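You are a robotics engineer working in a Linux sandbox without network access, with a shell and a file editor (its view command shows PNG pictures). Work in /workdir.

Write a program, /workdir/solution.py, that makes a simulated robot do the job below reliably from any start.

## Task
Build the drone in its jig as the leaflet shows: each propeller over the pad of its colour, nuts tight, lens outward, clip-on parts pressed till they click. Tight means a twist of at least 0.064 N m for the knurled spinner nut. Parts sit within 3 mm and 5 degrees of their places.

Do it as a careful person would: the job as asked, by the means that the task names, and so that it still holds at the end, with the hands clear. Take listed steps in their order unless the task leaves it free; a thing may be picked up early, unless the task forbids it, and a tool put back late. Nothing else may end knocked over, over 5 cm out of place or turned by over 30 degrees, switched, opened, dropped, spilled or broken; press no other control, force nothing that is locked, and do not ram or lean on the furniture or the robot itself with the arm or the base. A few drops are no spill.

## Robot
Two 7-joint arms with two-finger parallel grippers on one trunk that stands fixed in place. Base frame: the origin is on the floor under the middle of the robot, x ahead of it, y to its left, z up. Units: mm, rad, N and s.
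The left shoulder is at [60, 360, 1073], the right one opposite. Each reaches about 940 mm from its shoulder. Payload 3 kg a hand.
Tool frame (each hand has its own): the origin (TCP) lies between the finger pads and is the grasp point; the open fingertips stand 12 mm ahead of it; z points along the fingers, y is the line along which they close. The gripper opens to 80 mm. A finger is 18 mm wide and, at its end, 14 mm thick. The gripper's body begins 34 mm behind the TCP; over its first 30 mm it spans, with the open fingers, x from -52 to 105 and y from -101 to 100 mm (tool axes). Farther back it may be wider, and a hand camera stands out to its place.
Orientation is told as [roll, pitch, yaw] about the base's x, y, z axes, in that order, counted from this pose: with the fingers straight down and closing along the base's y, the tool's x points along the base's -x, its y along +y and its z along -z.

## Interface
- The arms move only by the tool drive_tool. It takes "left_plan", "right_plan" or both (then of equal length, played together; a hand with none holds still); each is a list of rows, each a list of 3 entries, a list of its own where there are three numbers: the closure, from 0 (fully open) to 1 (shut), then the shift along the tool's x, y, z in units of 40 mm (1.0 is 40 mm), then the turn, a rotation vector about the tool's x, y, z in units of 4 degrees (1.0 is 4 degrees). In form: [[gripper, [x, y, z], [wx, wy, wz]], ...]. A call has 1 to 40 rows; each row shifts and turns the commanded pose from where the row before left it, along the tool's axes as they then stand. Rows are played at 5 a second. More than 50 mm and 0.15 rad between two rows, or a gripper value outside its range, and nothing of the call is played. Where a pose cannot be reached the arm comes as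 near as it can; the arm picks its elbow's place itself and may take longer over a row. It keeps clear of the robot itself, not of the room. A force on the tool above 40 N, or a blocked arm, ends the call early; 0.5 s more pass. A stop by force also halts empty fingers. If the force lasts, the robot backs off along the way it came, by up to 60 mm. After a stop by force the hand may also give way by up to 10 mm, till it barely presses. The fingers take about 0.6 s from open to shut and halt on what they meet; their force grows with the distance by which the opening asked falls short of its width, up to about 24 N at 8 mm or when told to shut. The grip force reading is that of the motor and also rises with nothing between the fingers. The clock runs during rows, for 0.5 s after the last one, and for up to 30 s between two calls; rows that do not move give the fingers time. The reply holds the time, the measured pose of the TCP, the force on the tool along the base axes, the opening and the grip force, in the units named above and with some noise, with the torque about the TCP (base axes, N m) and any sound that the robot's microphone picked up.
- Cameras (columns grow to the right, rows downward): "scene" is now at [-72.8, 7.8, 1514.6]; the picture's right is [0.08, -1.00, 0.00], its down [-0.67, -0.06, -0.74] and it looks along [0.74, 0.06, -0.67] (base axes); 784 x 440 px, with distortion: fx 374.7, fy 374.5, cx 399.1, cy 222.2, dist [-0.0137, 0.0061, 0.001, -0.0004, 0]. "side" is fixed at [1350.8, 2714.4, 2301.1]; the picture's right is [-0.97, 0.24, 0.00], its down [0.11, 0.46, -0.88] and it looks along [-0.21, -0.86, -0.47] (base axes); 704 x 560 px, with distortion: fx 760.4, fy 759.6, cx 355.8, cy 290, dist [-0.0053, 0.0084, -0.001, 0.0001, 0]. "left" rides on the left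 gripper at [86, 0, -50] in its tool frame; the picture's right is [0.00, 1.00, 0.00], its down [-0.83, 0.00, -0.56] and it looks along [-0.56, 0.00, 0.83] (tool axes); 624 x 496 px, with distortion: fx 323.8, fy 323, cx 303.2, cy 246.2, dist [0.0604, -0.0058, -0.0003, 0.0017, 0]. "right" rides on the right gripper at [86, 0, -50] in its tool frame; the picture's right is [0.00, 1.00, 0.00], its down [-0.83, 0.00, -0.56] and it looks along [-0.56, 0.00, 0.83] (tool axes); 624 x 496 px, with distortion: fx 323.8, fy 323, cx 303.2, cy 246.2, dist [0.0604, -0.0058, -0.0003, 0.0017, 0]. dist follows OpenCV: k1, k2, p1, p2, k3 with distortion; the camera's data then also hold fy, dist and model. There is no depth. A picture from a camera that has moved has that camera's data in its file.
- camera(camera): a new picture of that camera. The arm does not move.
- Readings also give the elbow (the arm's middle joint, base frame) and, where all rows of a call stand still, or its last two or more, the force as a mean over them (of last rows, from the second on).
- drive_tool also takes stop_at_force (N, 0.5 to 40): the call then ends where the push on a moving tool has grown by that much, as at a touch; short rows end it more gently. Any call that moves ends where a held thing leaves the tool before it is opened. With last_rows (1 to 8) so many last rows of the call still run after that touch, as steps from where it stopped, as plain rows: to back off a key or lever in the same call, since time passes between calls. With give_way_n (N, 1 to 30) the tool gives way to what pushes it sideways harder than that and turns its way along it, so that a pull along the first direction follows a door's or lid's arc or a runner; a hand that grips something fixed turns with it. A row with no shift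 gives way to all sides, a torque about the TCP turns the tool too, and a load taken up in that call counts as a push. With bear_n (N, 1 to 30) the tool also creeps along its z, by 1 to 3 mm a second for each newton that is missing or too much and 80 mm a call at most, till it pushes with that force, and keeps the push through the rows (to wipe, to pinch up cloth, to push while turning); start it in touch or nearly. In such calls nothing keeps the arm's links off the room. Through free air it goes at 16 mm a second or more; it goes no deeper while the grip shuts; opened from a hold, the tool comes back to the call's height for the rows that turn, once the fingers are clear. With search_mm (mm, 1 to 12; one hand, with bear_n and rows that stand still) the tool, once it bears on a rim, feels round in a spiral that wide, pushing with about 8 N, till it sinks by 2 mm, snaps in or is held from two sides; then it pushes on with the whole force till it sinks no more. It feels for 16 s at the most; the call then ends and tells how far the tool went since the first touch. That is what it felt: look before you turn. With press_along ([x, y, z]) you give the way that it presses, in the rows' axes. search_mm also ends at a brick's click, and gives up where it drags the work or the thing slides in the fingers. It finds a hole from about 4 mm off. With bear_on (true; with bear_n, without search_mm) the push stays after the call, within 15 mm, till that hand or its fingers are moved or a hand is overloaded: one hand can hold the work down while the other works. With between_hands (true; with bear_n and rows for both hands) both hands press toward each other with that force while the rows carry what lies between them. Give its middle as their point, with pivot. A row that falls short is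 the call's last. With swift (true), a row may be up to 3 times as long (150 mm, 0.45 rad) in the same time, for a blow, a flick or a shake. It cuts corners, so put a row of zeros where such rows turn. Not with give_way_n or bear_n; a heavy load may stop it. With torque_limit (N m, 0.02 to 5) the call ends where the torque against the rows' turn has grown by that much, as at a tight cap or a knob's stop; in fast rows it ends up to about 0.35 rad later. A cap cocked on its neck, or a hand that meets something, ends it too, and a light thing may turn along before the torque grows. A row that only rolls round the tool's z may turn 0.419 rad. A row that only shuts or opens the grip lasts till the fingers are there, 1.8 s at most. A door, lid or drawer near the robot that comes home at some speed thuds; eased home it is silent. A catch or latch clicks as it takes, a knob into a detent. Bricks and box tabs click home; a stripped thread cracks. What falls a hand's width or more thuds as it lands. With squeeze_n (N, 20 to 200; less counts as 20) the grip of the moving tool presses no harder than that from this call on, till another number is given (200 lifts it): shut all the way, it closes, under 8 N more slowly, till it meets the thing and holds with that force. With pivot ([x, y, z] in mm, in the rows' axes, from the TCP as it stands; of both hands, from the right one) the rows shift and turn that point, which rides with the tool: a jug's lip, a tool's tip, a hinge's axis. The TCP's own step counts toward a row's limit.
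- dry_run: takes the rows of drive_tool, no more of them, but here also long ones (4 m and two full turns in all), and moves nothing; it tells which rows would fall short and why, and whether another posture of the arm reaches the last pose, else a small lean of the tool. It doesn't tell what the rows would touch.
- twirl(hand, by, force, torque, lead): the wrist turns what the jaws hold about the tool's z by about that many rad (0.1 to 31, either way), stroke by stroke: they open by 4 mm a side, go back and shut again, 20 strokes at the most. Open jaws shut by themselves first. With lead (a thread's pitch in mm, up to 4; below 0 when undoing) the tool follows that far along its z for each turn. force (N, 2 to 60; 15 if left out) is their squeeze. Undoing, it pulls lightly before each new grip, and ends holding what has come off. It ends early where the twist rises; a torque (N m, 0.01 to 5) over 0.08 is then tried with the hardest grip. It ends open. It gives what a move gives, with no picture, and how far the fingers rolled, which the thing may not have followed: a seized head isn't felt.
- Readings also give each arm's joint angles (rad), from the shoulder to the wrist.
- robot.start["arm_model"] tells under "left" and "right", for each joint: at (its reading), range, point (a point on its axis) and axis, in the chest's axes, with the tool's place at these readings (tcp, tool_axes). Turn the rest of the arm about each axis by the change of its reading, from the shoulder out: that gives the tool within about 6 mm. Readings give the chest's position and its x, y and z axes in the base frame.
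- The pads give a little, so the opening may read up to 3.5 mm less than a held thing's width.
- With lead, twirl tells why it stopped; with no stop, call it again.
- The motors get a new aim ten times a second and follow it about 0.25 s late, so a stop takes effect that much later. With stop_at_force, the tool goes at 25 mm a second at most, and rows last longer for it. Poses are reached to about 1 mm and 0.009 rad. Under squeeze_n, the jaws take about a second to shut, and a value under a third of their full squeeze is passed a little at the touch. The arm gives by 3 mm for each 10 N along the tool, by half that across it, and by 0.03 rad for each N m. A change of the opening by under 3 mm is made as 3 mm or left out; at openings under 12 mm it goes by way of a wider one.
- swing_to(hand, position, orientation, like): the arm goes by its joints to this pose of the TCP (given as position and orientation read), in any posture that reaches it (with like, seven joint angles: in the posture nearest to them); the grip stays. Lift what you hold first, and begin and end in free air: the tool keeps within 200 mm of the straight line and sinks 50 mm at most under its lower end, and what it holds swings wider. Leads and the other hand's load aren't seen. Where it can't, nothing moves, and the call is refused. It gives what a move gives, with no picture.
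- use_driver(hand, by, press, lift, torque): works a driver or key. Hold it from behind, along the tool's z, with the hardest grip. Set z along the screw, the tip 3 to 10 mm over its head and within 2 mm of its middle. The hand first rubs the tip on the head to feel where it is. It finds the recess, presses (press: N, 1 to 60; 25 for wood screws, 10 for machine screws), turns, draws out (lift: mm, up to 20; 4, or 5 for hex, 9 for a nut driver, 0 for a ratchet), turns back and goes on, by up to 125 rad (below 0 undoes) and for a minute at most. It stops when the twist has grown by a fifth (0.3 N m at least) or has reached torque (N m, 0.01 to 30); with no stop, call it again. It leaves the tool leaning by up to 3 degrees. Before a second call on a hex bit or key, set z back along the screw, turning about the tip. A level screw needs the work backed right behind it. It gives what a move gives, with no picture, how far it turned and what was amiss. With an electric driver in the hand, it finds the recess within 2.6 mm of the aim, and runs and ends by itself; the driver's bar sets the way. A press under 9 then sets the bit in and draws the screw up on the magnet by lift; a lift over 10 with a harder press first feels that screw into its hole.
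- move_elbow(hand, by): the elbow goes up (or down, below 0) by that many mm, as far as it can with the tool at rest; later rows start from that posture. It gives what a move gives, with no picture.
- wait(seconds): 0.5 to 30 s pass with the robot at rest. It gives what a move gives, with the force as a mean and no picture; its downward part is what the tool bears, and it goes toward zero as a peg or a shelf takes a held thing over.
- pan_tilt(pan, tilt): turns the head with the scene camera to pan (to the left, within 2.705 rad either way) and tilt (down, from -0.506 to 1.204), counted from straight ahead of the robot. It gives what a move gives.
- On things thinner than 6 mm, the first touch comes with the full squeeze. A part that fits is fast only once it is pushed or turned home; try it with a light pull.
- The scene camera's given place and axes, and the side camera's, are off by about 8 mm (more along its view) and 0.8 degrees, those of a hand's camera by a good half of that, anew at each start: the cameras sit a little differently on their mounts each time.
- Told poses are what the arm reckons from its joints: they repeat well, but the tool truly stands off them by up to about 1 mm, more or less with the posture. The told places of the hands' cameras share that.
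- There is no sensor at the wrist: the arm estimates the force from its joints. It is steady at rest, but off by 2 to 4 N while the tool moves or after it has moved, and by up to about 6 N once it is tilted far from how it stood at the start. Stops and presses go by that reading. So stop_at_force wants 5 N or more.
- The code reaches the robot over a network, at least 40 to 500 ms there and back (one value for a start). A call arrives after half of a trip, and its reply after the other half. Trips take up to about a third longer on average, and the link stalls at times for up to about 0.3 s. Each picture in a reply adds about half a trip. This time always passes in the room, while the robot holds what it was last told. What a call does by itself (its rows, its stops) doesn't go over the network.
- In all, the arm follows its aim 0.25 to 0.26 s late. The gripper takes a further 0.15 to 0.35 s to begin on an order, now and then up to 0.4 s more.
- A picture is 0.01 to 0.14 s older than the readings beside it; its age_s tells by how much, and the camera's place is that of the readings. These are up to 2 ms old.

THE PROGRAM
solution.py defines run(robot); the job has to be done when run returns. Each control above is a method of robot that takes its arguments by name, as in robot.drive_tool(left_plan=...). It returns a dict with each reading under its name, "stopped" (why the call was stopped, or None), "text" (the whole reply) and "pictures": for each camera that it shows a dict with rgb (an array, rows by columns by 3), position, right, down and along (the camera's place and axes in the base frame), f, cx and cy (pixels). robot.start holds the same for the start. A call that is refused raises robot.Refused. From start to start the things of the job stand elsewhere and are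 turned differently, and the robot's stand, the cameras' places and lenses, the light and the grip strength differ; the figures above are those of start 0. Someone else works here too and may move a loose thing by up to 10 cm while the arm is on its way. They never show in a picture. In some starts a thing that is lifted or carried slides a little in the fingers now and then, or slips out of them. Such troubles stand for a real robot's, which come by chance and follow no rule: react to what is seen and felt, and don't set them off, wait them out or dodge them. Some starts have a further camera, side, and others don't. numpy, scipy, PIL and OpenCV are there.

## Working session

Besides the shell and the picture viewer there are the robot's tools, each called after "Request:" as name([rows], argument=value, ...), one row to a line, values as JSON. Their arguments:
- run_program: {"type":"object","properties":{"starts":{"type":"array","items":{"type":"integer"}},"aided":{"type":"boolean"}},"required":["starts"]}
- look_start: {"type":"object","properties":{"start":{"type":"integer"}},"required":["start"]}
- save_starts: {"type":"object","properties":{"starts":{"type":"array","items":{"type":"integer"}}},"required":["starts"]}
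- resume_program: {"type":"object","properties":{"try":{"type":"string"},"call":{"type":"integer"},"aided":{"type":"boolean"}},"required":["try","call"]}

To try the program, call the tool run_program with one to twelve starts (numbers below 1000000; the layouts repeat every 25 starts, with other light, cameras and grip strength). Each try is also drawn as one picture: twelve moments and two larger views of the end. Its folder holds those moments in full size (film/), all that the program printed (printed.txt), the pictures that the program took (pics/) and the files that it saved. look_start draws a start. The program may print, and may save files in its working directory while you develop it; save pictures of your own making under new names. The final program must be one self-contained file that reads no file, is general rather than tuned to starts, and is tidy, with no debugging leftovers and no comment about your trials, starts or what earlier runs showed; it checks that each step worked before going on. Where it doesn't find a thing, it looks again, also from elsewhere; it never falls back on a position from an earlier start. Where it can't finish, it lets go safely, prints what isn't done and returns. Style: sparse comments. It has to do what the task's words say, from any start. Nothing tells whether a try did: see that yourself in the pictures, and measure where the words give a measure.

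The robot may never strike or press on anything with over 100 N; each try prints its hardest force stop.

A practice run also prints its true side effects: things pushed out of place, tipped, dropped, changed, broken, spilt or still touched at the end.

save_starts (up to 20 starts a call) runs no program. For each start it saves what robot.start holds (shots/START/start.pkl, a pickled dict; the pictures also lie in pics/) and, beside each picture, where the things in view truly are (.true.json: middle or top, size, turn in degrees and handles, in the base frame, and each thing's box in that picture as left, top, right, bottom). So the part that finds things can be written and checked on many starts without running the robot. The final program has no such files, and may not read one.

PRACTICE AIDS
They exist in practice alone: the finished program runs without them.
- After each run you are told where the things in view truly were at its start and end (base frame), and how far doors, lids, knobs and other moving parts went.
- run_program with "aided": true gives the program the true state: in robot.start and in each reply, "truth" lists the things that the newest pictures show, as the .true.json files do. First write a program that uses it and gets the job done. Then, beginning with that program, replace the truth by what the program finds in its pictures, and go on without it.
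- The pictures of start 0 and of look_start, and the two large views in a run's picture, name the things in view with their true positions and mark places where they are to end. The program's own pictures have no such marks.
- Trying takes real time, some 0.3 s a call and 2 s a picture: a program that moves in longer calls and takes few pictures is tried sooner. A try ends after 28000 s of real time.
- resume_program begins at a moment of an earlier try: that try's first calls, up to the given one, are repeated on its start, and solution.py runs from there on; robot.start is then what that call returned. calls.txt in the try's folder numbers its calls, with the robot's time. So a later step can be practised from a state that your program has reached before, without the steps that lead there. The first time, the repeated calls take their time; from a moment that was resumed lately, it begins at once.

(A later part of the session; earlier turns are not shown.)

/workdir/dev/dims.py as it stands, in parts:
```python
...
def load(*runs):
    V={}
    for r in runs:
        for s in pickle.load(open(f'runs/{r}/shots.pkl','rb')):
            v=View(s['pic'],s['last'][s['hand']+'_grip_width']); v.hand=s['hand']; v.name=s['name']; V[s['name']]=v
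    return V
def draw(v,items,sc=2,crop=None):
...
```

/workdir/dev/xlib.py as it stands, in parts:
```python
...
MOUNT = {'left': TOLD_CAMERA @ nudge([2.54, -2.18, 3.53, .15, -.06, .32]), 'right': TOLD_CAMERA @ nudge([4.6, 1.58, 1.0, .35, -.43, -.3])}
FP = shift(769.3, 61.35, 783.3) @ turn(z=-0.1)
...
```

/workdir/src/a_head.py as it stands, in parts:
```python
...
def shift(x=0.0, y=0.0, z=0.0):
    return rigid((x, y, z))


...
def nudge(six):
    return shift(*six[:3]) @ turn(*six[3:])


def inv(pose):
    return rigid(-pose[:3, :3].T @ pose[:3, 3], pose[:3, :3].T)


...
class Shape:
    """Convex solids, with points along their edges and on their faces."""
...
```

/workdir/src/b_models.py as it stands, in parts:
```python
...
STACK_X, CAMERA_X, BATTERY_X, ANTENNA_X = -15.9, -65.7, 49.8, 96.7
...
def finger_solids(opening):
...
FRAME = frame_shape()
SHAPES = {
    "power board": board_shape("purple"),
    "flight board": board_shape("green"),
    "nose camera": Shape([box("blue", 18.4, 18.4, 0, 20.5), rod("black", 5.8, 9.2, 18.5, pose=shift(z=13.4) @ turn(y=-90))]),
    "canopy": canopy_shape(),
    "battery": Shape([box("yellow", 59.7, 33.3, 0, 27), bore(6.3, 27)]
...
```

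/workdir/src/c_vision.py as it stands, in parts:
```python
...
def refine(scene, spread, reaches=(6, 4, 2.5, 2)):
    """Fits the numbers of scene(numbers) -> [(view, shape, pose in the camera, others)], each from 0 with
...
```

```bash
cd /workdir && cat dev/xlib.py dev/ex3.py; cat dev/mont.py dev/dims.py; cat runs/005_start0/printed.txt | head -80
```

```text
# ---- experiment helpers (start 0 only)
import pickle
DOWN = rigid(axes=np.diag([-1.0, 1, -1]))
MOUNT = {'left': TOLD_CAMERA @ nudge([2.54, -2.18, 3.53, .15, -.06, .32]), 'right': TOLD_CAMERA @ nudge([4.6, 1.58, 1.0, .35, -.43, -.3])}
FP = shift(769.3, 61.35, 783.3) @ turn(z=-0.1)
def lean(az, tilt): return turn(z=az) @ turn(y=-tilt) @ turn(z=180) @ DOWN
class H:
    def __init__(s, robot, side, log):
        s.r, s.side, s.log = robot, side, log; s.last = robot.start; s.bias = np.zeros(3); s.g = 0.0
    def tool(s):
        return rigid(np.array(s.last[s.side + '_position']) - s.bias, Rotation.from_euler('xyz', s.last[s.side + '_orientation']).as_matrix()) @ DOWN
    def say(s, tag, T=None):
        r = s.last; t = s.tool()
        extra = {k: v for k, v in r.items() if not k.startswith(('left', 'right', 'chest', 'head')) and k not in ('text', 'pictures', 'truth', 'clock', 'stopped')}
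        print(tag, 'p', np.round(t[:3, 3], 1), '' if T is None else f'e {np.round(t[:3,3]-T[:3,3],1)} {np.round(turn_between(T,t),1)}', 'F', r[s.side + '_ft_force'], 'Tz', r[s.side + '_ft_torque'][2], 'w', r[s.side + '_grip_width'], r[s.side + '_grasp_force'], 'q7', r[s.side + '_joint angles'][6], r['stopped'] or '', extra or '')
    def drive(s, rows, **kw):
        for i in range(0, len(rows), 40):
            s.last = s.r.drive_tool(**{s.side + '_plan': rows[i:i + 40]}, **kw)
    def rows(s, poses, step=30, ang=8):
        out = []; a = s.tool()
        for b in poses:
            rv = turn_between(a, b); n = int(max(1, np.ceil(distance(a, b) / step), np.ceil(np.linalg.norm(rv) / ang)))
            R = a[:3, :3]
            for i in range(n):
                out.append([s.g, (R.T @ (b[:3, 3] - a[:3, 3]) / n / 40).tolist(), (rv / n / 4).tolist()]); R = R @ turn(*(rv / n))[:3, :3]
            a = b
        return out
    def go(s, *poses, tag=None, step=30, **kw):
        s.drive(s.rows(poses, step), **kw)
        if tag: s.say(tag, poses[-1])
    def still(s, n=1, tag=None, **kw):
        s.drive([[s.g, [0, 0, 0], [0, 0, 0]]] * n, **kw)
        if tag: s.say(tag)
    def grip(s, w, tag=None, **kw):
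        s.g = float(np.clip(1 - w / 80, 0, 1)); s.still(1, tag, **kw)
    def look(s, name):
        pic = s.r.camera(camera=s.side)['pictures'][s.side]
        v = View(pic, s.last[s.side + '_grip_width'])
        s.bias = np.array(s.last[s.side + '_position']) - v.tool[:3, 3]
        s.log.append(dict(name=name, pic=pic, hand=s.side, last={k: x for k, x in s.last.items() if k != 'pictures'}))
        cv2.imwrite(f'my_{name}.png', pic['rgb'][:, :, ::-1]); pickle.dump(s.log, open('shots.pkl', 'wb'))
        return v
    def inhand(s, v, kind, G):
        c = inv(MOUNT[s.side]); f = Shape(finger_solids(v.opening))
        x, q = refine(lambda x: [(v, SHAPES[kind], c @ G @ nudge(x), [(f, c)])], [2, .7, 1.5, 1, 3, 1.5], (8, 5, 3, 2))
        print('  inhand', np.round(x, 2), round(q, 2)); return G @ nudge(x)
    def frame(s, v, kind, G, others=()):
        c = inv(MOUNT[s.side]); f = Shape(finger_solids(v.opening)); W = c @ inv(v.tool)
        x, q = refine(lambda x: [(v, FRAME, W @ FP @ shift(*x), [(f, c), (SHAPES[kind], c @ G)] + [(SHAPES[k], W @ FP @ p) for k, p in others])], [1, 1, .5], (4, 3, 2))
        print('  frame', np.round(x, 2), round(q, 2)); return FP @ shift(*x)
    def pick(s, kind, P, tilt, height, w, az=0, back=0):
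        T = P @ turn(z=az) @ shift(-back, 0, height) @ lean(0, tilt)
        s.g = 1 - w / 80
        s.go(shift(z=70) @ T, tag='over'); s.go(T, step=12, tag='at'); s.grip(0, 'shut'); s.go(shift(z=80) @ s.tool(), step=20, tag='up')
        return inv(T) @ P
    def put(s, kind, G, seat, entry, name, others=(), force=12):
        s.go(shift(z=entry + 45) @ FP @ seat @ inv(G)); s.go(shift(z=entry + 7) @ FP @ seat @ inv(G), step=15, tag='hover'); s.still()
        v = s.look(name); G = s.inhand(v, kind, G); F = s.frame(v, kind, G, others)
        T = F @ seat @ inv(G)
        s.go(shift(z=entry + 2) @ T, tag='aim')
        s.go(shift(z=-2) @ T, step=3, stop_at_force=7); s.say('down', T)
        s.still(10, bear_n=force, press_along=(s.tool()[:3, :3].T @ -Z).tolist()); s.say('bear', T)
        return T, G
def run(robot):
    log = []; R = H(robot, 'right', log); L = H(robot, 'left', log)
    R.look('s'); L.go(shift(400, 480, 1000) @ DOWN); R.last = L.last
    T = shift(650, -200, 900)
    R.go(T @ turn(z=90) @ DOWN, T @ lean(7, 15), tag='flip')
    T = T @ lean(7, 15)
    for i in range(3): R.go(T, tag='again')
    for d in (0.3, 0.3, 0.3, 1, -2): R.go(shift(x=d) @ R.tool(), tag=f'step {d}')
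    R.still(2, 'still'); R.still(2, 'still')
    P = shift(810.7, -121.7, 748.6) @ turn(z=6.8)
    G = R.pick('power board', P, 15, 15, 52, back=2.5)
    T, G = R.put('power board', G, shift(STACK_X), POST_TOP, 'b1')
    print(R.last['text'].replace('\n', ' | '))
    R.still(10, bear_n=25, press_along=(R.tool()[:3, :3].T @ -Z).tolist()); R.say('bear25', T)
    R.look('b2'); R.grip(50, 'open'); R.go(shift(z=60) @ R.tool()); R.look('b3')
import sys, cv2, numpy as np
# mont.py out scale cols files...   (file may be path:x0,y0,x1,y1 in the upright picture)
out, sc, cols = sys.argv[1], float(sys.argv[2]), int(sys.argv[3])
ims=[]
for f in sys.argv[4:]:
    crop=None
    if ':' in f: f,c=f.split(':'); crop=list(map(int,c.split(',')))
    im=cv2.imread(f)
    if im.shape[:2]==(496,624): im=cv2.rotate(im,cv2.ROTATE_180)
    if crop: im=im[crop[1]:crop[3],crop[0]:crop[2]]
    im=cv2.resize(im,None,fx=sc,fy=sc,interpolation=cv2.INTER_CUBIC if sc>1 else cv2.INTER_AREA)
    cv2.putText(im,f.split('/')[-1][:-4],(4,14),0,0.5,(0,0,255),1)
    ims.append(im)
H=max(i.shape[0] for i in ims);W=max(i.shape[1] for i in ims)
ims=[cv2.copyMakeBorder(i,0,H-i.shape[0],0,W-i.shape[1],0) for i in ims]
while len(ims)%cols: ims.append(np.zeros_like(ims[0]))
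cv2.imwrite(out,np.vstack([np.hstack(ims[i:i+cols]) for i in range(0,len(ims),cols)]))
# offline: fit the shapes' measures to many views
import sys,pickle
exec(open('src/a_head.py').read()); exec(open('src/c_vision.py').read())
def load(*runs):
    V={}
    for r in runs:
        for s in pickle.load(open(f'runs/{r}/shots.pkl','rb')):
            v=View(s['pic'],s['last'][s['hand']+'_grip_width']); v.hand=s['hand']; v.name=s['name']; V[s['name']]=v
    return V
def draw(v,items,sc=2,crop=None):
    im=cv2.resize(v.rgb[:,:,::-1],None,fx=sc,fy=sc,interpolation=cv2.INTER_CUBIC)
    for shape,pose,others in items:
        m=Match(v,shape,pose,others,2); e=m.errors(pose); px=v.project(apply(pose,m.points))
        for p,ee,w in zip(px,e,m.weight):
            cv2.circle(im,tuple(np.round(((p+.5)*sc-.5)*8).astype(int).tolist()),7,(0,255,0) if abs(ee)<.7 and w>.15 else (0,0,255),-1,cv2.LINE_AA,3)
    if crop is not None:
        c=np.clip(np.round(crop[0]).astype(int),crop[1],v.size-crop[1]); r=crop[1]
        im=im[(c[1]-r)*sc:(c[1]+r)*sc,(c[0]-r)*sc:(c[0]+r)*sc]
    return im
def tile(ims,cols):
    ims=list(ims)
    while len(ims)%cols: ims.append(np.zeros_like(ims[0]))
    return np.vstack([np.hstack(ims[i:i+cols]) for i in range(0,len(ims),cols)])
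def corners(solids): return np.vstack([np.vstack(s[1:]) for s in solids])
def solve(P,S,sights,reaches,verbose=True):
    """P params, S spreads; sights(P)->[(view,key,solids_fn,pose,others)]"""
    keys=[k for k in S]; P0=dict(P); sp=np.array([S[k] for k in keys],float)
    for reach in reaches:
        L=sights(P); shapes={}
        for v,key,fn,pose,oth in L:
            if key not in shapes: shapes[key]=Shape(fn(P))
        M=[Match(v,shapes[key],pose,oth(),reach) for v,key,fn,pose,oth in L]
        def err(Q):
            C={};out=[]
            for m,(v,key,fn,pose,oth) in zip(M,sights(Q)):
                if key not in C: C[key]=corners(fn(Q))
                sh=shapes[key];e=sh.edges[m.index];a=sh.along[m.index]
                m.points=C[key][e[:,0]]*(1-a)+C[key][e[:,1]]*a
                out.append(m.errors(pose))
            return np.concatenate(out)
        e=err(P);wt=np.concatenate([m.weight for m in M])
        J=np.array([(err({**P,k:P[k]+.01})-e)/.01 for k in keys]).T
        x=np.array([P[k]-P0[k] for k in keys]);st=0*x
        for sc in np.geomspace(reach/2,reach/5,6):
            w=.25*wt/(1+((e+J@st)/sc)**2)**2
            H=(J.T*w)@J+np.diag(sp**-2); st=-np.linalg.solve(H,(J.T*w)@e+x/sp**2)
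        for k,d in zip(keys,st):P[k]+=d
        r=e+J@st
    sd=np.sqrt(np.diag(np.linalg.inv(H)))
    if verbose:
        print('n',len(r),'inl',np.mean((abs(r)<1)*(wt>.15)).round(3),'med',np.median(abs(r[wt>.5])).round(3))
        print(', '.join(f'{k}={P[k]:.2f}({s:.2f})' for k,s in zip(keys,sd)))
    return P
def six(P,n): return [P.get(f'{n}{i}',0.) for i in range(6)]
flip p [ 650.1 -199.   900.4] e [0.1 1.  0.4] [ 0.3  0.2 -0.1] F [0.0, -0.2, -1.1] Tz -0.25 w 80.0 0.0 q7 -2.669  
again p [ 650.2 -201.   900. ] e [ 0.2 -1.   0. ] [-0.3  0.1 -0. ] F [-0.6, -0.1, -1.5] Tz -0.33 w 80.0 0.1 q7 -2.658  
again p [ 650.2 -199.7  900. ] e [0.2 0.3 0. ] [ 0.3 -0.4  0.1] F [-0.5, -0.4, -1.5] Tz -0.36 w 80.0 0.1 q7 -2.674  
again p [ 650.  -200.6  899.5] e [ 0.  -0.6 -0.5] [-0.3  0.1 -0. ] F [-2.3, 0.8, -1.2] Tz -0.31 w 80.0 0.1 q7 -2.656  
step 0.3 p [ 649.8 -200.2  899.3] e [-0.5  0.4 -0.2] [0. 0. 0.] F [-2.3, 0.8, -1.2] Tz -0.33 w 80.0 0.1 q7 -2.656  
step 0.3 p [ 649.8 -200.2  899.4] e [-0.3  0.   0.1] [0. 0. 0.] F [-2.2, 0.8, -1.0] Tz -0.32 w 80.0 0.1 q7 -2.656  
step 0.3 p [ 650.8 -200.3  899.4] e [ 0.7 -0.1  0. ] [0. 0. 0.] F [-2.9, 1.0, -1.5] Tz -0.41 w 80.0 0.1 q7 -2.656  
step 1 p [ 651.8 -200.2  899.5] e [0.  0.1 0.1] [0. 0. 0.] F [-2.3, 0.9, -1.4] Tz -0.35 w 80.0 0.0 q7 -2.656  
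step -2 p [ 649.8 -200.4  899.5] e [ 0.  -0.2  0. ] [0. 0. 0.] F [-1.5, 0.9, -1.3] Tz -0.22 w 80.0 0.1 q7 -2.656  
still p [ 649.8 -200.4  899.5]  F [-1.5, 0.9, -1.3] Tz -0.21 w 80.0 0.0 q7 -2.656  
still p [ 649.8 -200.4  899.5]  F [-1.5, 0.9, -1.0] Tz -0.21 w 80.0 0.0 q7 -2.656  
over p [ 808.3 -122.1  833.6] e [ 0.1 -0.1  0. ] [-0.1 -0.1 -0.1] F [-1.5, 0.9, -0.6] Tz -0.32 w 52.0 0.1 q7 -2.67  
at p [ 808.8 -122.1  764.3] e [ 0.6 -0.1  0.7] [0.2 0.1 0. ] F [-1.3, 1.1, 0.0] Tz -0.35 w 52.0 0.0 q7 -2.655  
shut p [ 808.7 -122.2  764. ]  F [-1.5, 1.5, 0.7] Tz -0.22 w 38.0 23.8 q7 -2.648  
up p [ 808.3 -121.6  842.8] e [-0.4  0.6 -1.2] [-0.  -0.1  0. ] F [-0.5, 0.3, -1.5] Tz -0.23 w 38.0 24.0 q7 -2.679  
hover p [750.5  61.5 827.9] e [-0.4  0.1  0.1] [-0.1 -0.2  0.2] F [-0.5, -0.2, -0.4] Tz -0.33 w 38.0 23.3 q7 -2.309  
  inhand [ 0.04 -0.13 -0.34 -0.21  0.07  0.2 ] 0.79
  frame [-0.45  0.04 -0.05] 0.28
aim p [750.4  61.6 822.7] e [-0.   0.1 -0.4] [-0.2 -0.3 -0. ] F [-1.0, 0.5, -0.1] Tz -0.21 w 38.0 24.1 q7 -2.307  
down p [750.6  62.1 798.3] e [ 0.2  0.6 -0.3] [0.1 0.1 0. ] F [-0.3, -0.5, 2.5] Tz -0.13 w 38.0 23.9 q7 -2.297  
bear p [751.6  62.6 798.4] e [ 1.2  1.1 -0.2] [ 0.  -0.1  0. ] F [-3.3, -1.4, 12.2] Tz -0.17 w 38.0 23.8 q7 -2.3  
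clock: 34.1 | left_position: [399.2, 480.9, 1000.6] | left_orientation: [0.0, -0.001, 0.0] | left_ft_force: [-0.1, -0.5, 1.2] | left_mean force: [-0.05, -0.52, 1.26] | left_ft_torque: [-0.04, -0.03, -0.06] | left_grip_width: 80.0 | left_grasp_force: 0.1 | left_joint angles: [-0.101, -0.501, -0.25, 2.754, -0.154, 0.881, -0.223] | left_elbow: [-23.0, 371.9, 1389.2] | right_position: [752.0, 61.4, 798.2] | right_orientation: [-0.004, 0.262, 3.135] | right_ft_force: [-3.3, -1.4, 12.2] | right_mean force: [-3.12, -1.75, 10.98] | right_ft_torque: [-0.27, 0.1, -0.17] | right_grip_width: 38.0 | right_grasp_force: 23.8 | right_joint angles: [0.401, 1.138, 0.267, 1.065, -0.527, 0.78, -2.3] | right_elbow: [346.2, -215.0, 1132.9] | right joints allow a turn about the tool's z of: [4.887, -1.396] | chest position: [-0.5, 0.0, 1073.2] | chest axes: [[1.0, 0.0, 0.0004], [0.0, 1.0, 0.0], [-0.0004, 0.0, 1.0]] | head pan, tilt: [0.086, 0.731]
bear25 p [752.4  63.1 798.1] e [ 2.   1.6 -0.5] [0.3 0.5 0. ] F [-6.2, -5.2, 25.9] Tz -0.14 w 38.1 24.5 q7 -2.295  
open p [752.3  63.1 798. ]  F [-1.0, -1.4, 0.3] Tz -0.02 w 50.1 0.0 q7 -2.293  
```

```bash
cd /workdir && python3 dev/mont.py v/m.png 1 3 runs/005_start0/my_b1.png runs/005_start0/my_b2.png runs/005_start0/my_b3.png; ls runs/005_start0 runs/005_start0/film
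```

```text
runs/005_start0:
calls.txt
film
film.png
my_b1.png
my_b2.png
my_b3.png
my_s.png
pics
printed.txt
shots.pkl
solution.py

runs/005_start0/film:
00_0s.png
01_9s.png
02_9s.png
03_15s.png
04_21s.png
05_21s.png
06_26s.png
07_26s.png
08_32s.png
09_37s.png
10_37s.png
11_40s.png
```

View /workdir/v/m.png

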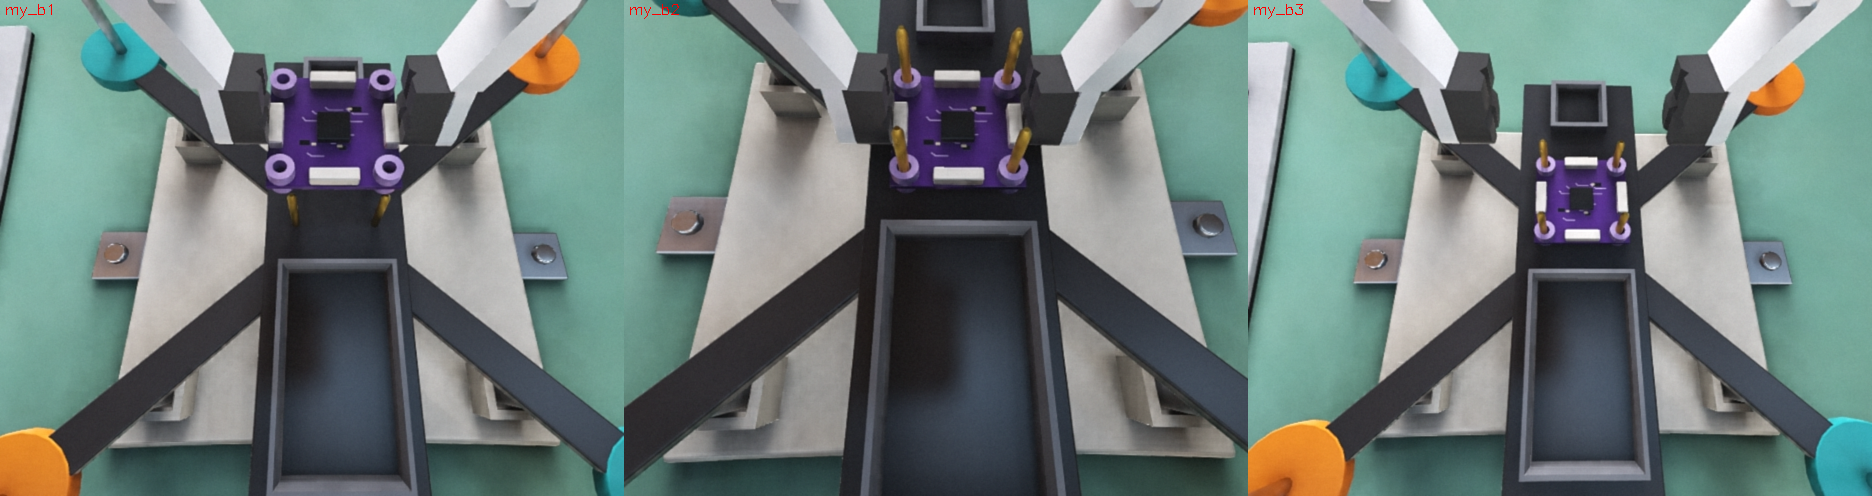

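View /workdir/start0/pics/000_scene.png

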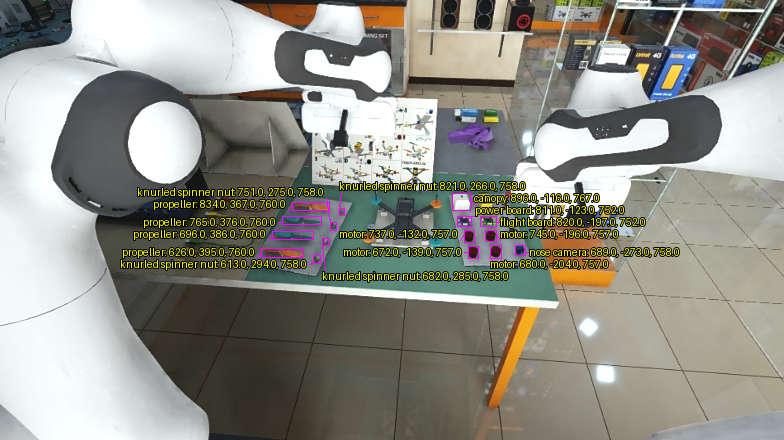

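```bash
cd /workdir && ls runs/003_start0 v | head -100; cat shots/0/pics/000_scene.true.json | head -60
```

```text
runs/003_start0:
calls.txt
film
film.png
my_jig0.png
my_jig1.png
my_leaf0.png
my_leaf1.png
my_leaf2.png
my_leaf3.png
my_leaf4.png
my_part0.png
my_part1.png
my_part2.png
my_prop0.png
my_prop1.png
pics
printed.txt
shots.pkl
solution.py

v:
a.png
b.png
m.png
r.png
scene0.png
scene12.png
scene18.png
scene6.png
{"time_s": 0.0, "things": [{"name": "motor", "centre": [672.0, -139.0, 757.0], "size": [28.0, 28.0, 19.0], "yaw": -83.0, "tilt": 0, "foot_top_z": [748.0, 767.0], "box": [468, 246, 478, 258]}, {"name": "propeller", "centre": [626.0, 395.0, 760.0], "size": [127.0, 17.0, 9.0], "yaw": -98.0, "tilt": 0, "foot_top_z": [756.0, 765.0], "box": [261, 248, 303, 257]}, {"name": "motor", "centre": [680.0, -204.0, 757.0], "size": [28.0, 28.0, 19.0], "yaw": -83.0, "tilt": 0, "foot_top_z": [748.0, 767.0], "box": [490, 245, 501, 258]}, {"name": "propeller", "centre": [696.0, 386.0, 760.0], "size": [127.0, 17.0, 9.0], "yaw": -98.0, "tilt": 0, "foot_top_z": [756.0, 765.0], "box": [272, 231, 313, 239]}, {"name": "motor", "centre": [737.0, -132.0, 757.0], "size": [28.0, 28.0, 19.0], "yaw": -83.0, "tilt": 0, "foot_top_z": [748.0, 767.0], "box": [464, 230, 474, 242]}, {"name": "propeller", "centre": [765.0, 376.0, 760.0], "size": [127.0, 17.0, 9.0], "yaw": -98.0, "tilt": 0, "foot_top_z": [756.0, 765.0], "box": [282, 216, 321, 224]}, {"name": "motor", "centre": [745.0, -196.0, 757.0], "size": [28.0, 28.0, 19.0], "yaw": -83.0, "tilt": 0, "foot_top_z": [748.0, 767.0], "box": [485, 230, 496, 241]}, {"name": "propeller", "centre": [834.0, 367.0, 760.0], "size": [127.0, 17.0, 9.0], "yaw": -98.0, "tilt": 0, "foot_top_z": [756.0, 765.0], "box": [292, 202, 329, 210]}, {"name": "power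 board", "centre": [811.0, -123.0, 752.0], "size": [39.0, 39.0, 8.0], "yaw": -83.0, "tilt": 0, "foot_top_z": [748.0, 756.0], "box": [457, 216, 471, 226]}, {"name": "flight board", "centre": [820.0, -197.0, 752.0], "size": [39.0, 39.0, 8.0], "yaw": -83.0, "tilt": 0, "foot_top_z": [748.0, 756.0], "box": [480, 216, 496, 226]}, {"name": "knurled spinner nut", "centre": [613.0, 294.0, 758.0], "size": [16.0, 16.0, 21.0], "yaw": -98.0, "tilt": 0, "foot_top_z": [748.0, 769.0], "box": [313, 255, 320, 263]}, {"name": "knurled spinner nut", "centre": [682.0, 285.0, 758.0], "size": [16.0, 16.0, 21.0], "yaw": -98.0, "tilt": 0, "foot_top_z": [748.0, 769.0], "box": [322, 238, 329, 245]}, {"name": "knurled spinner nut", "centre": [751.0, 275.0, 758.0], "size": [16.0, 16.0, 21.0], "yaw": -98.0, "tilt": 0, "foot_top_z": [748.0, 769.0], "box": [330, 222, 336, 230]}, {"name": "knurled spinner nut", "centre": [821.0, 266.0, 758.0], "size": [16.0, 16.0, 21.0], "yaw": -98.0, "tilt": 0, "foot_top_z": [748.0, 769.0], "box": [339, 208, 344, 215]}, {"name": "nose camera", "centre": [689.0, -273.0, 758.0], "size": [19.0, 29.0, 21.0], "yaw": -83.0, "tilt": 0, "foot_top_z": [748.0, 769.0], "box": [515, 245, 525, 255]}, {"name": "canopy", "centre": [896.0, -116.0, 767.0], "size": [47.0, 47.0, 39.0], "yaw": -83.0, "tilt": 0, "foot_top_z": [748.0, 787.0], "box": [452, 193, 470, 210]}]}
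```

```bash
cd /workdir && python3 dev/mont.py v/m.png 1.3 2 runs/003_start0/my_leaf0.png runs/003_start0/my_leaf1.png runs/003_start0/my_leaf2.png runs/003_start0/my_leaf3.png; python3 dev/mont.py v/a.png 1.3 2 runs/003_start0/my_part0.png runs/003_start0/my_part2.png runs/003_start0/my_prop0.png runs/003_start0/my_jig0.png
```

```text
(no output)
```

View /workdir/v/m.png

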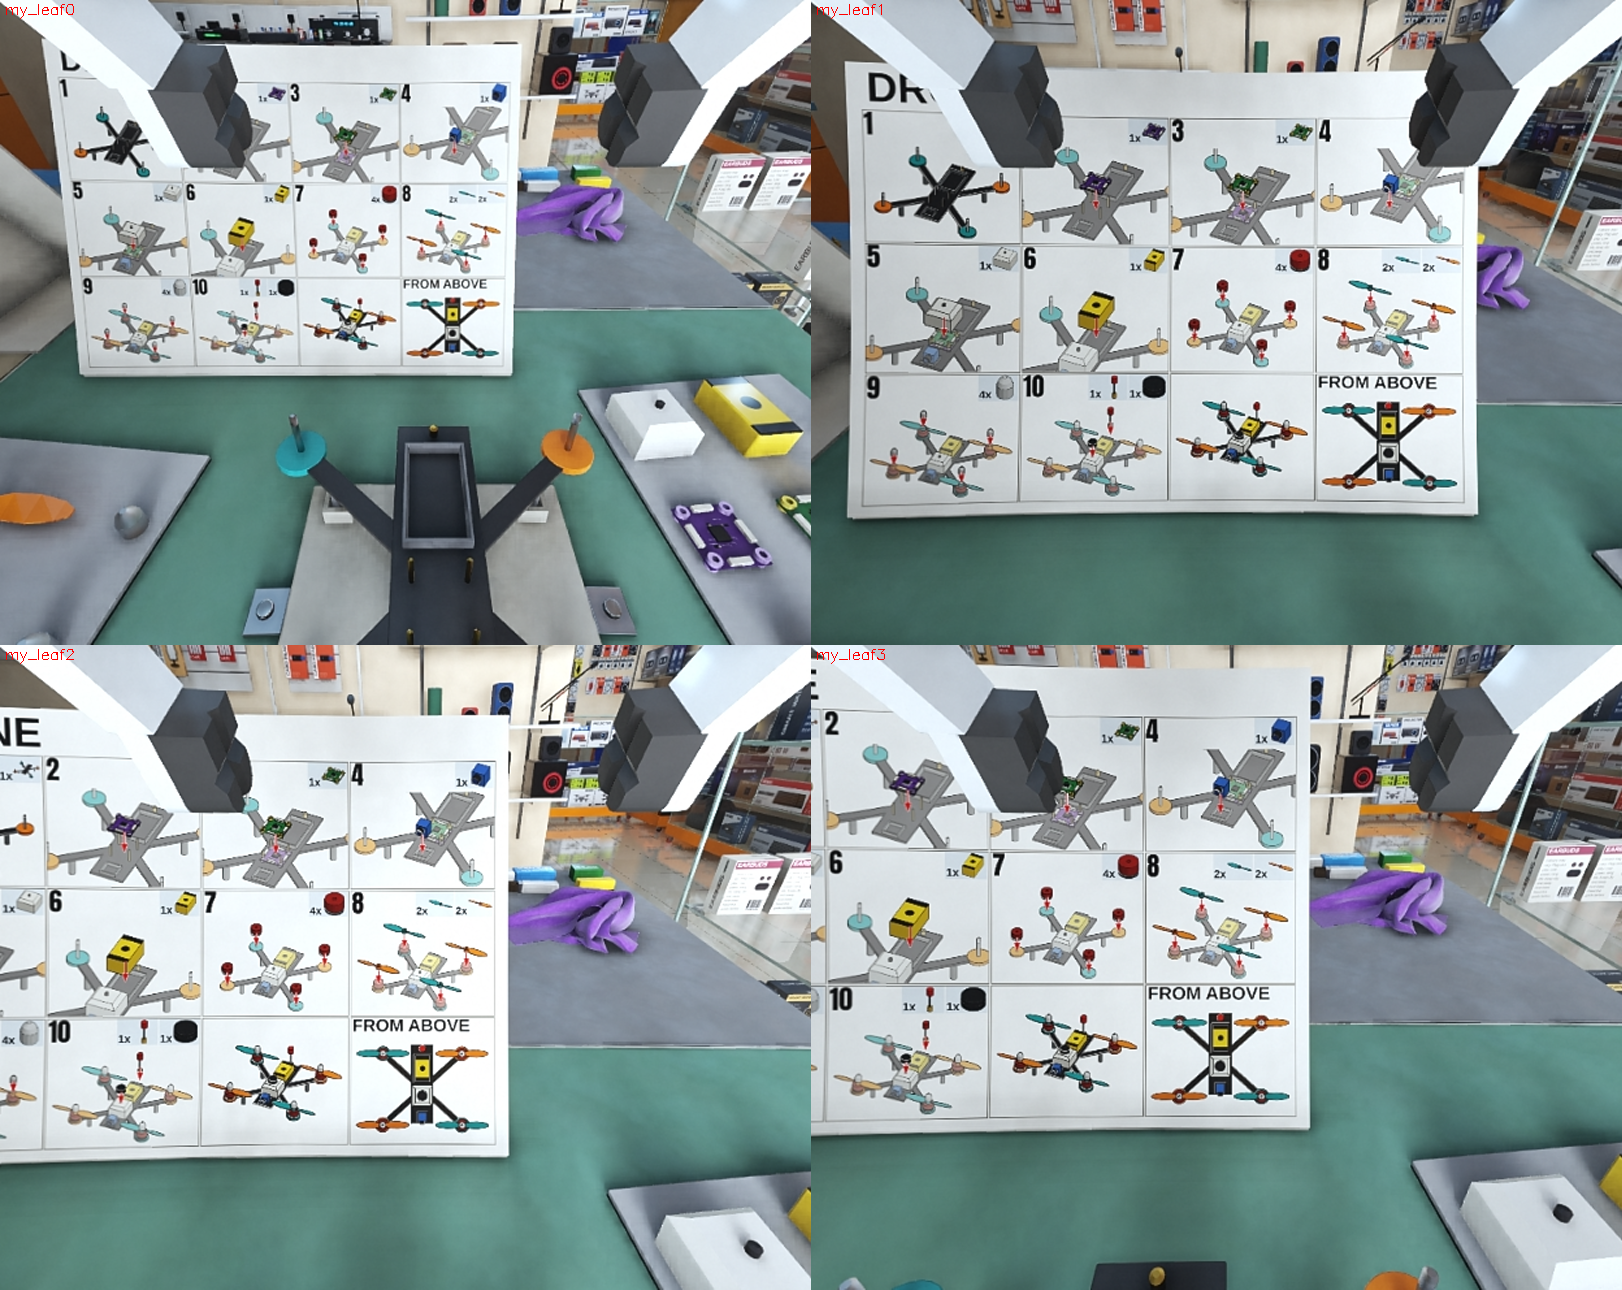

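View /workdir/v/a.png

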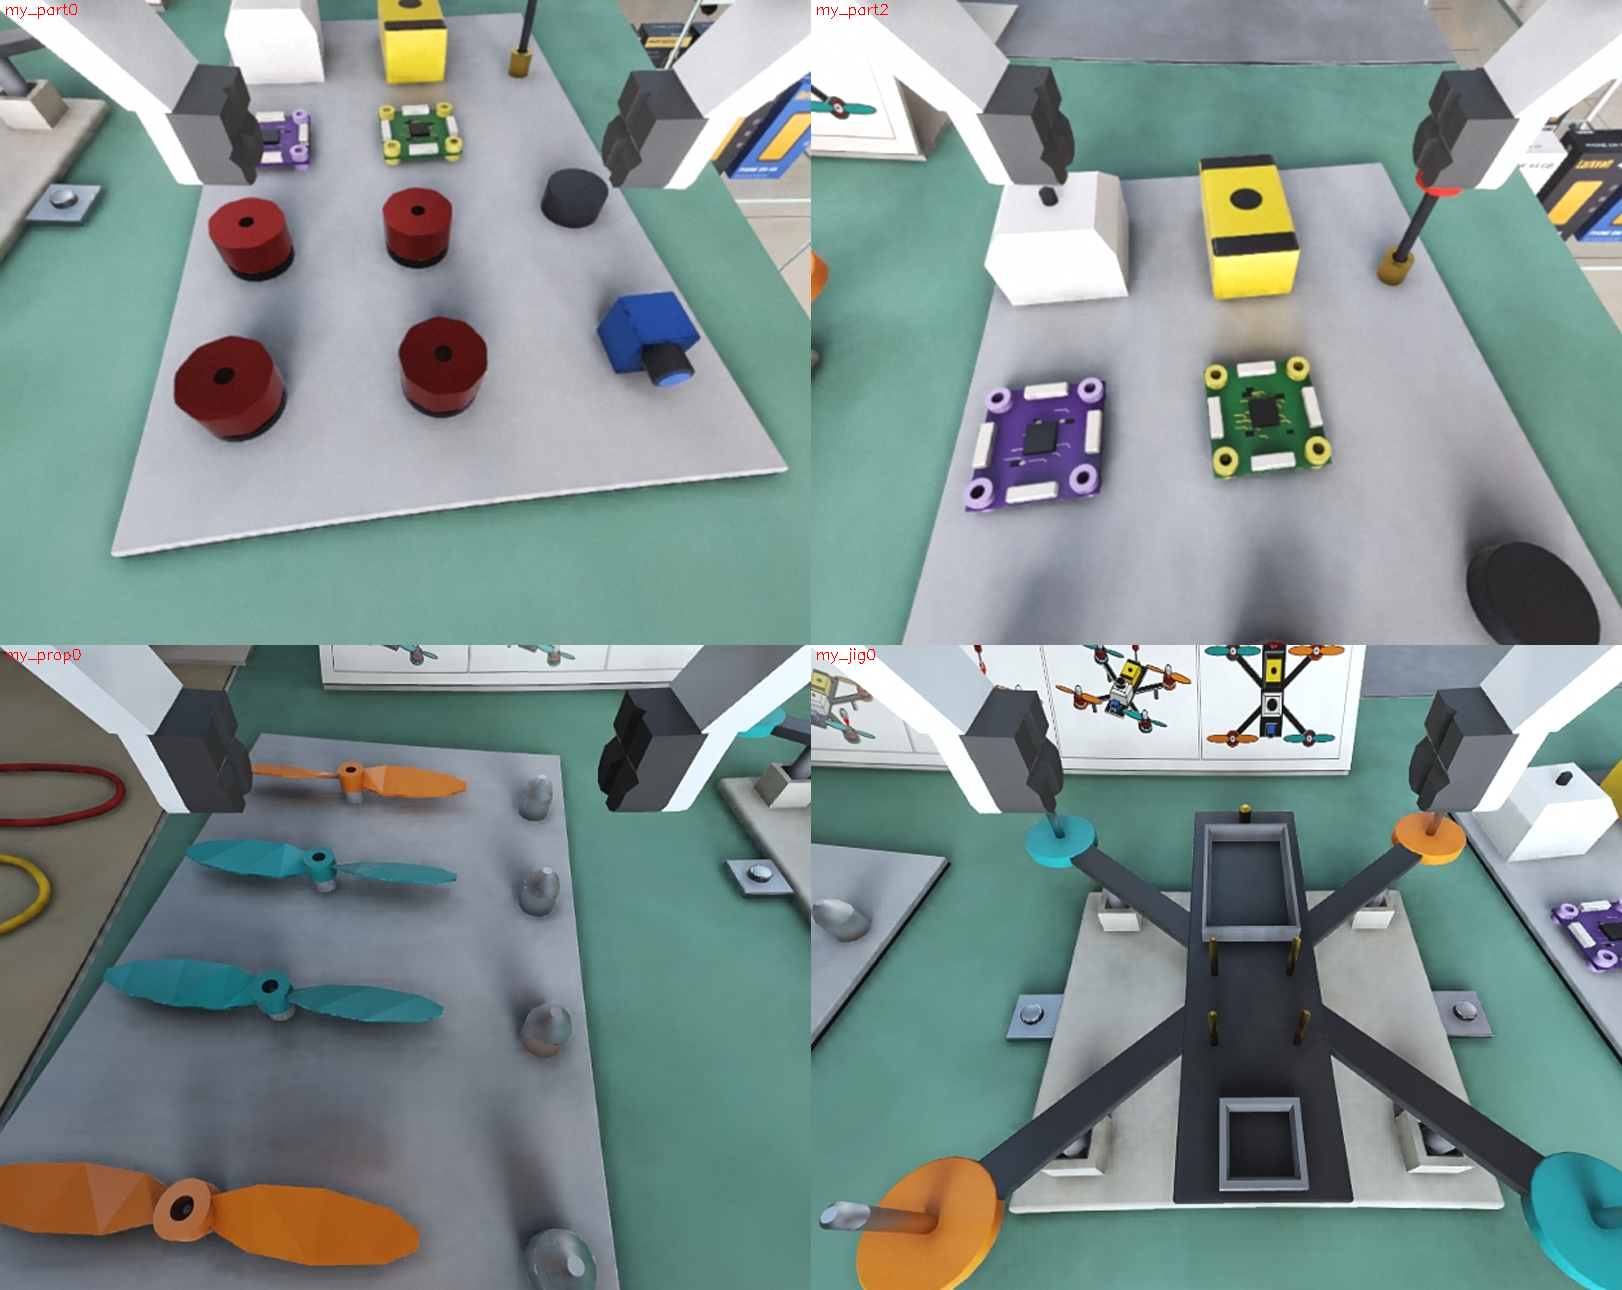

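```bash
cd /workdir && cat > dev/t6.py <<'EOF'
exec(open('dev/dims.py').read()); exec(open('src/b_models.py').read()); exec(open('dev/xlib.py').read())
V=load('005_start0'); ims=[]
for n in ('b1','b2','b3'):
    v=V[n]; c=inv(MOUNT['right']); W=c@inv(v.tool); f=Shape(finger_solids(v.opening))
    B=shift(STACK_X)
    oth=lambda F:[(f,c)]+([(SHAPES['power board'],W@F@B)] if n!='b1' else [(SHAPES['power board'],W@F@shift(STACK_X,0,29.5))])
    x,q=refine(lambda x:[(v,FRAME,W@FP@nudge(x),oth(FP@nudge(x)))],[2,2,1,.3,.3,1],(8,5,3,2))
    print(n,np.round(x,2),q)
    items=[(FRAME,W@FP@nudge(x),oth(FP@nudge(x)))]
    if n!='b1':
        y,q=refine(lambda y:[(v,SHAPES['power board'],W@FP@B@nudge(y),[(f,c)])],[2,2,1,.3,.3,1],(8,5,3,2)); print('  board',np.round(y,2),q)
        items.append((SHAPES['power board'],W@FP@B@nudge(y),[(f,c)]))
    ims.append(draw(v,items))
cv2.imwrite('v/m.png',np.hstack([ims[0],ims[2]]))
EOF
python3 dev/t6.py
```

```text
b1 [ 0.34  1.82 -1.2  -0.05  0.31 -0.  ] 0.65961049957663
b2 [-0.07 -0.32  0.22 -0.01 -0.12 -0.24] 0.30579531442663377
  board [-0.14  0.07 -0.17 -0.   -0.02 -0.02] 0.23394495412844038
b3 [ 0.99  2.3  -0.81 -0.04  0.25  0.01] 0.6720963172804533
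  board [ 1.18  0.34 -0.01 -0.    0.02  0.03] 0.3615702479338843
```

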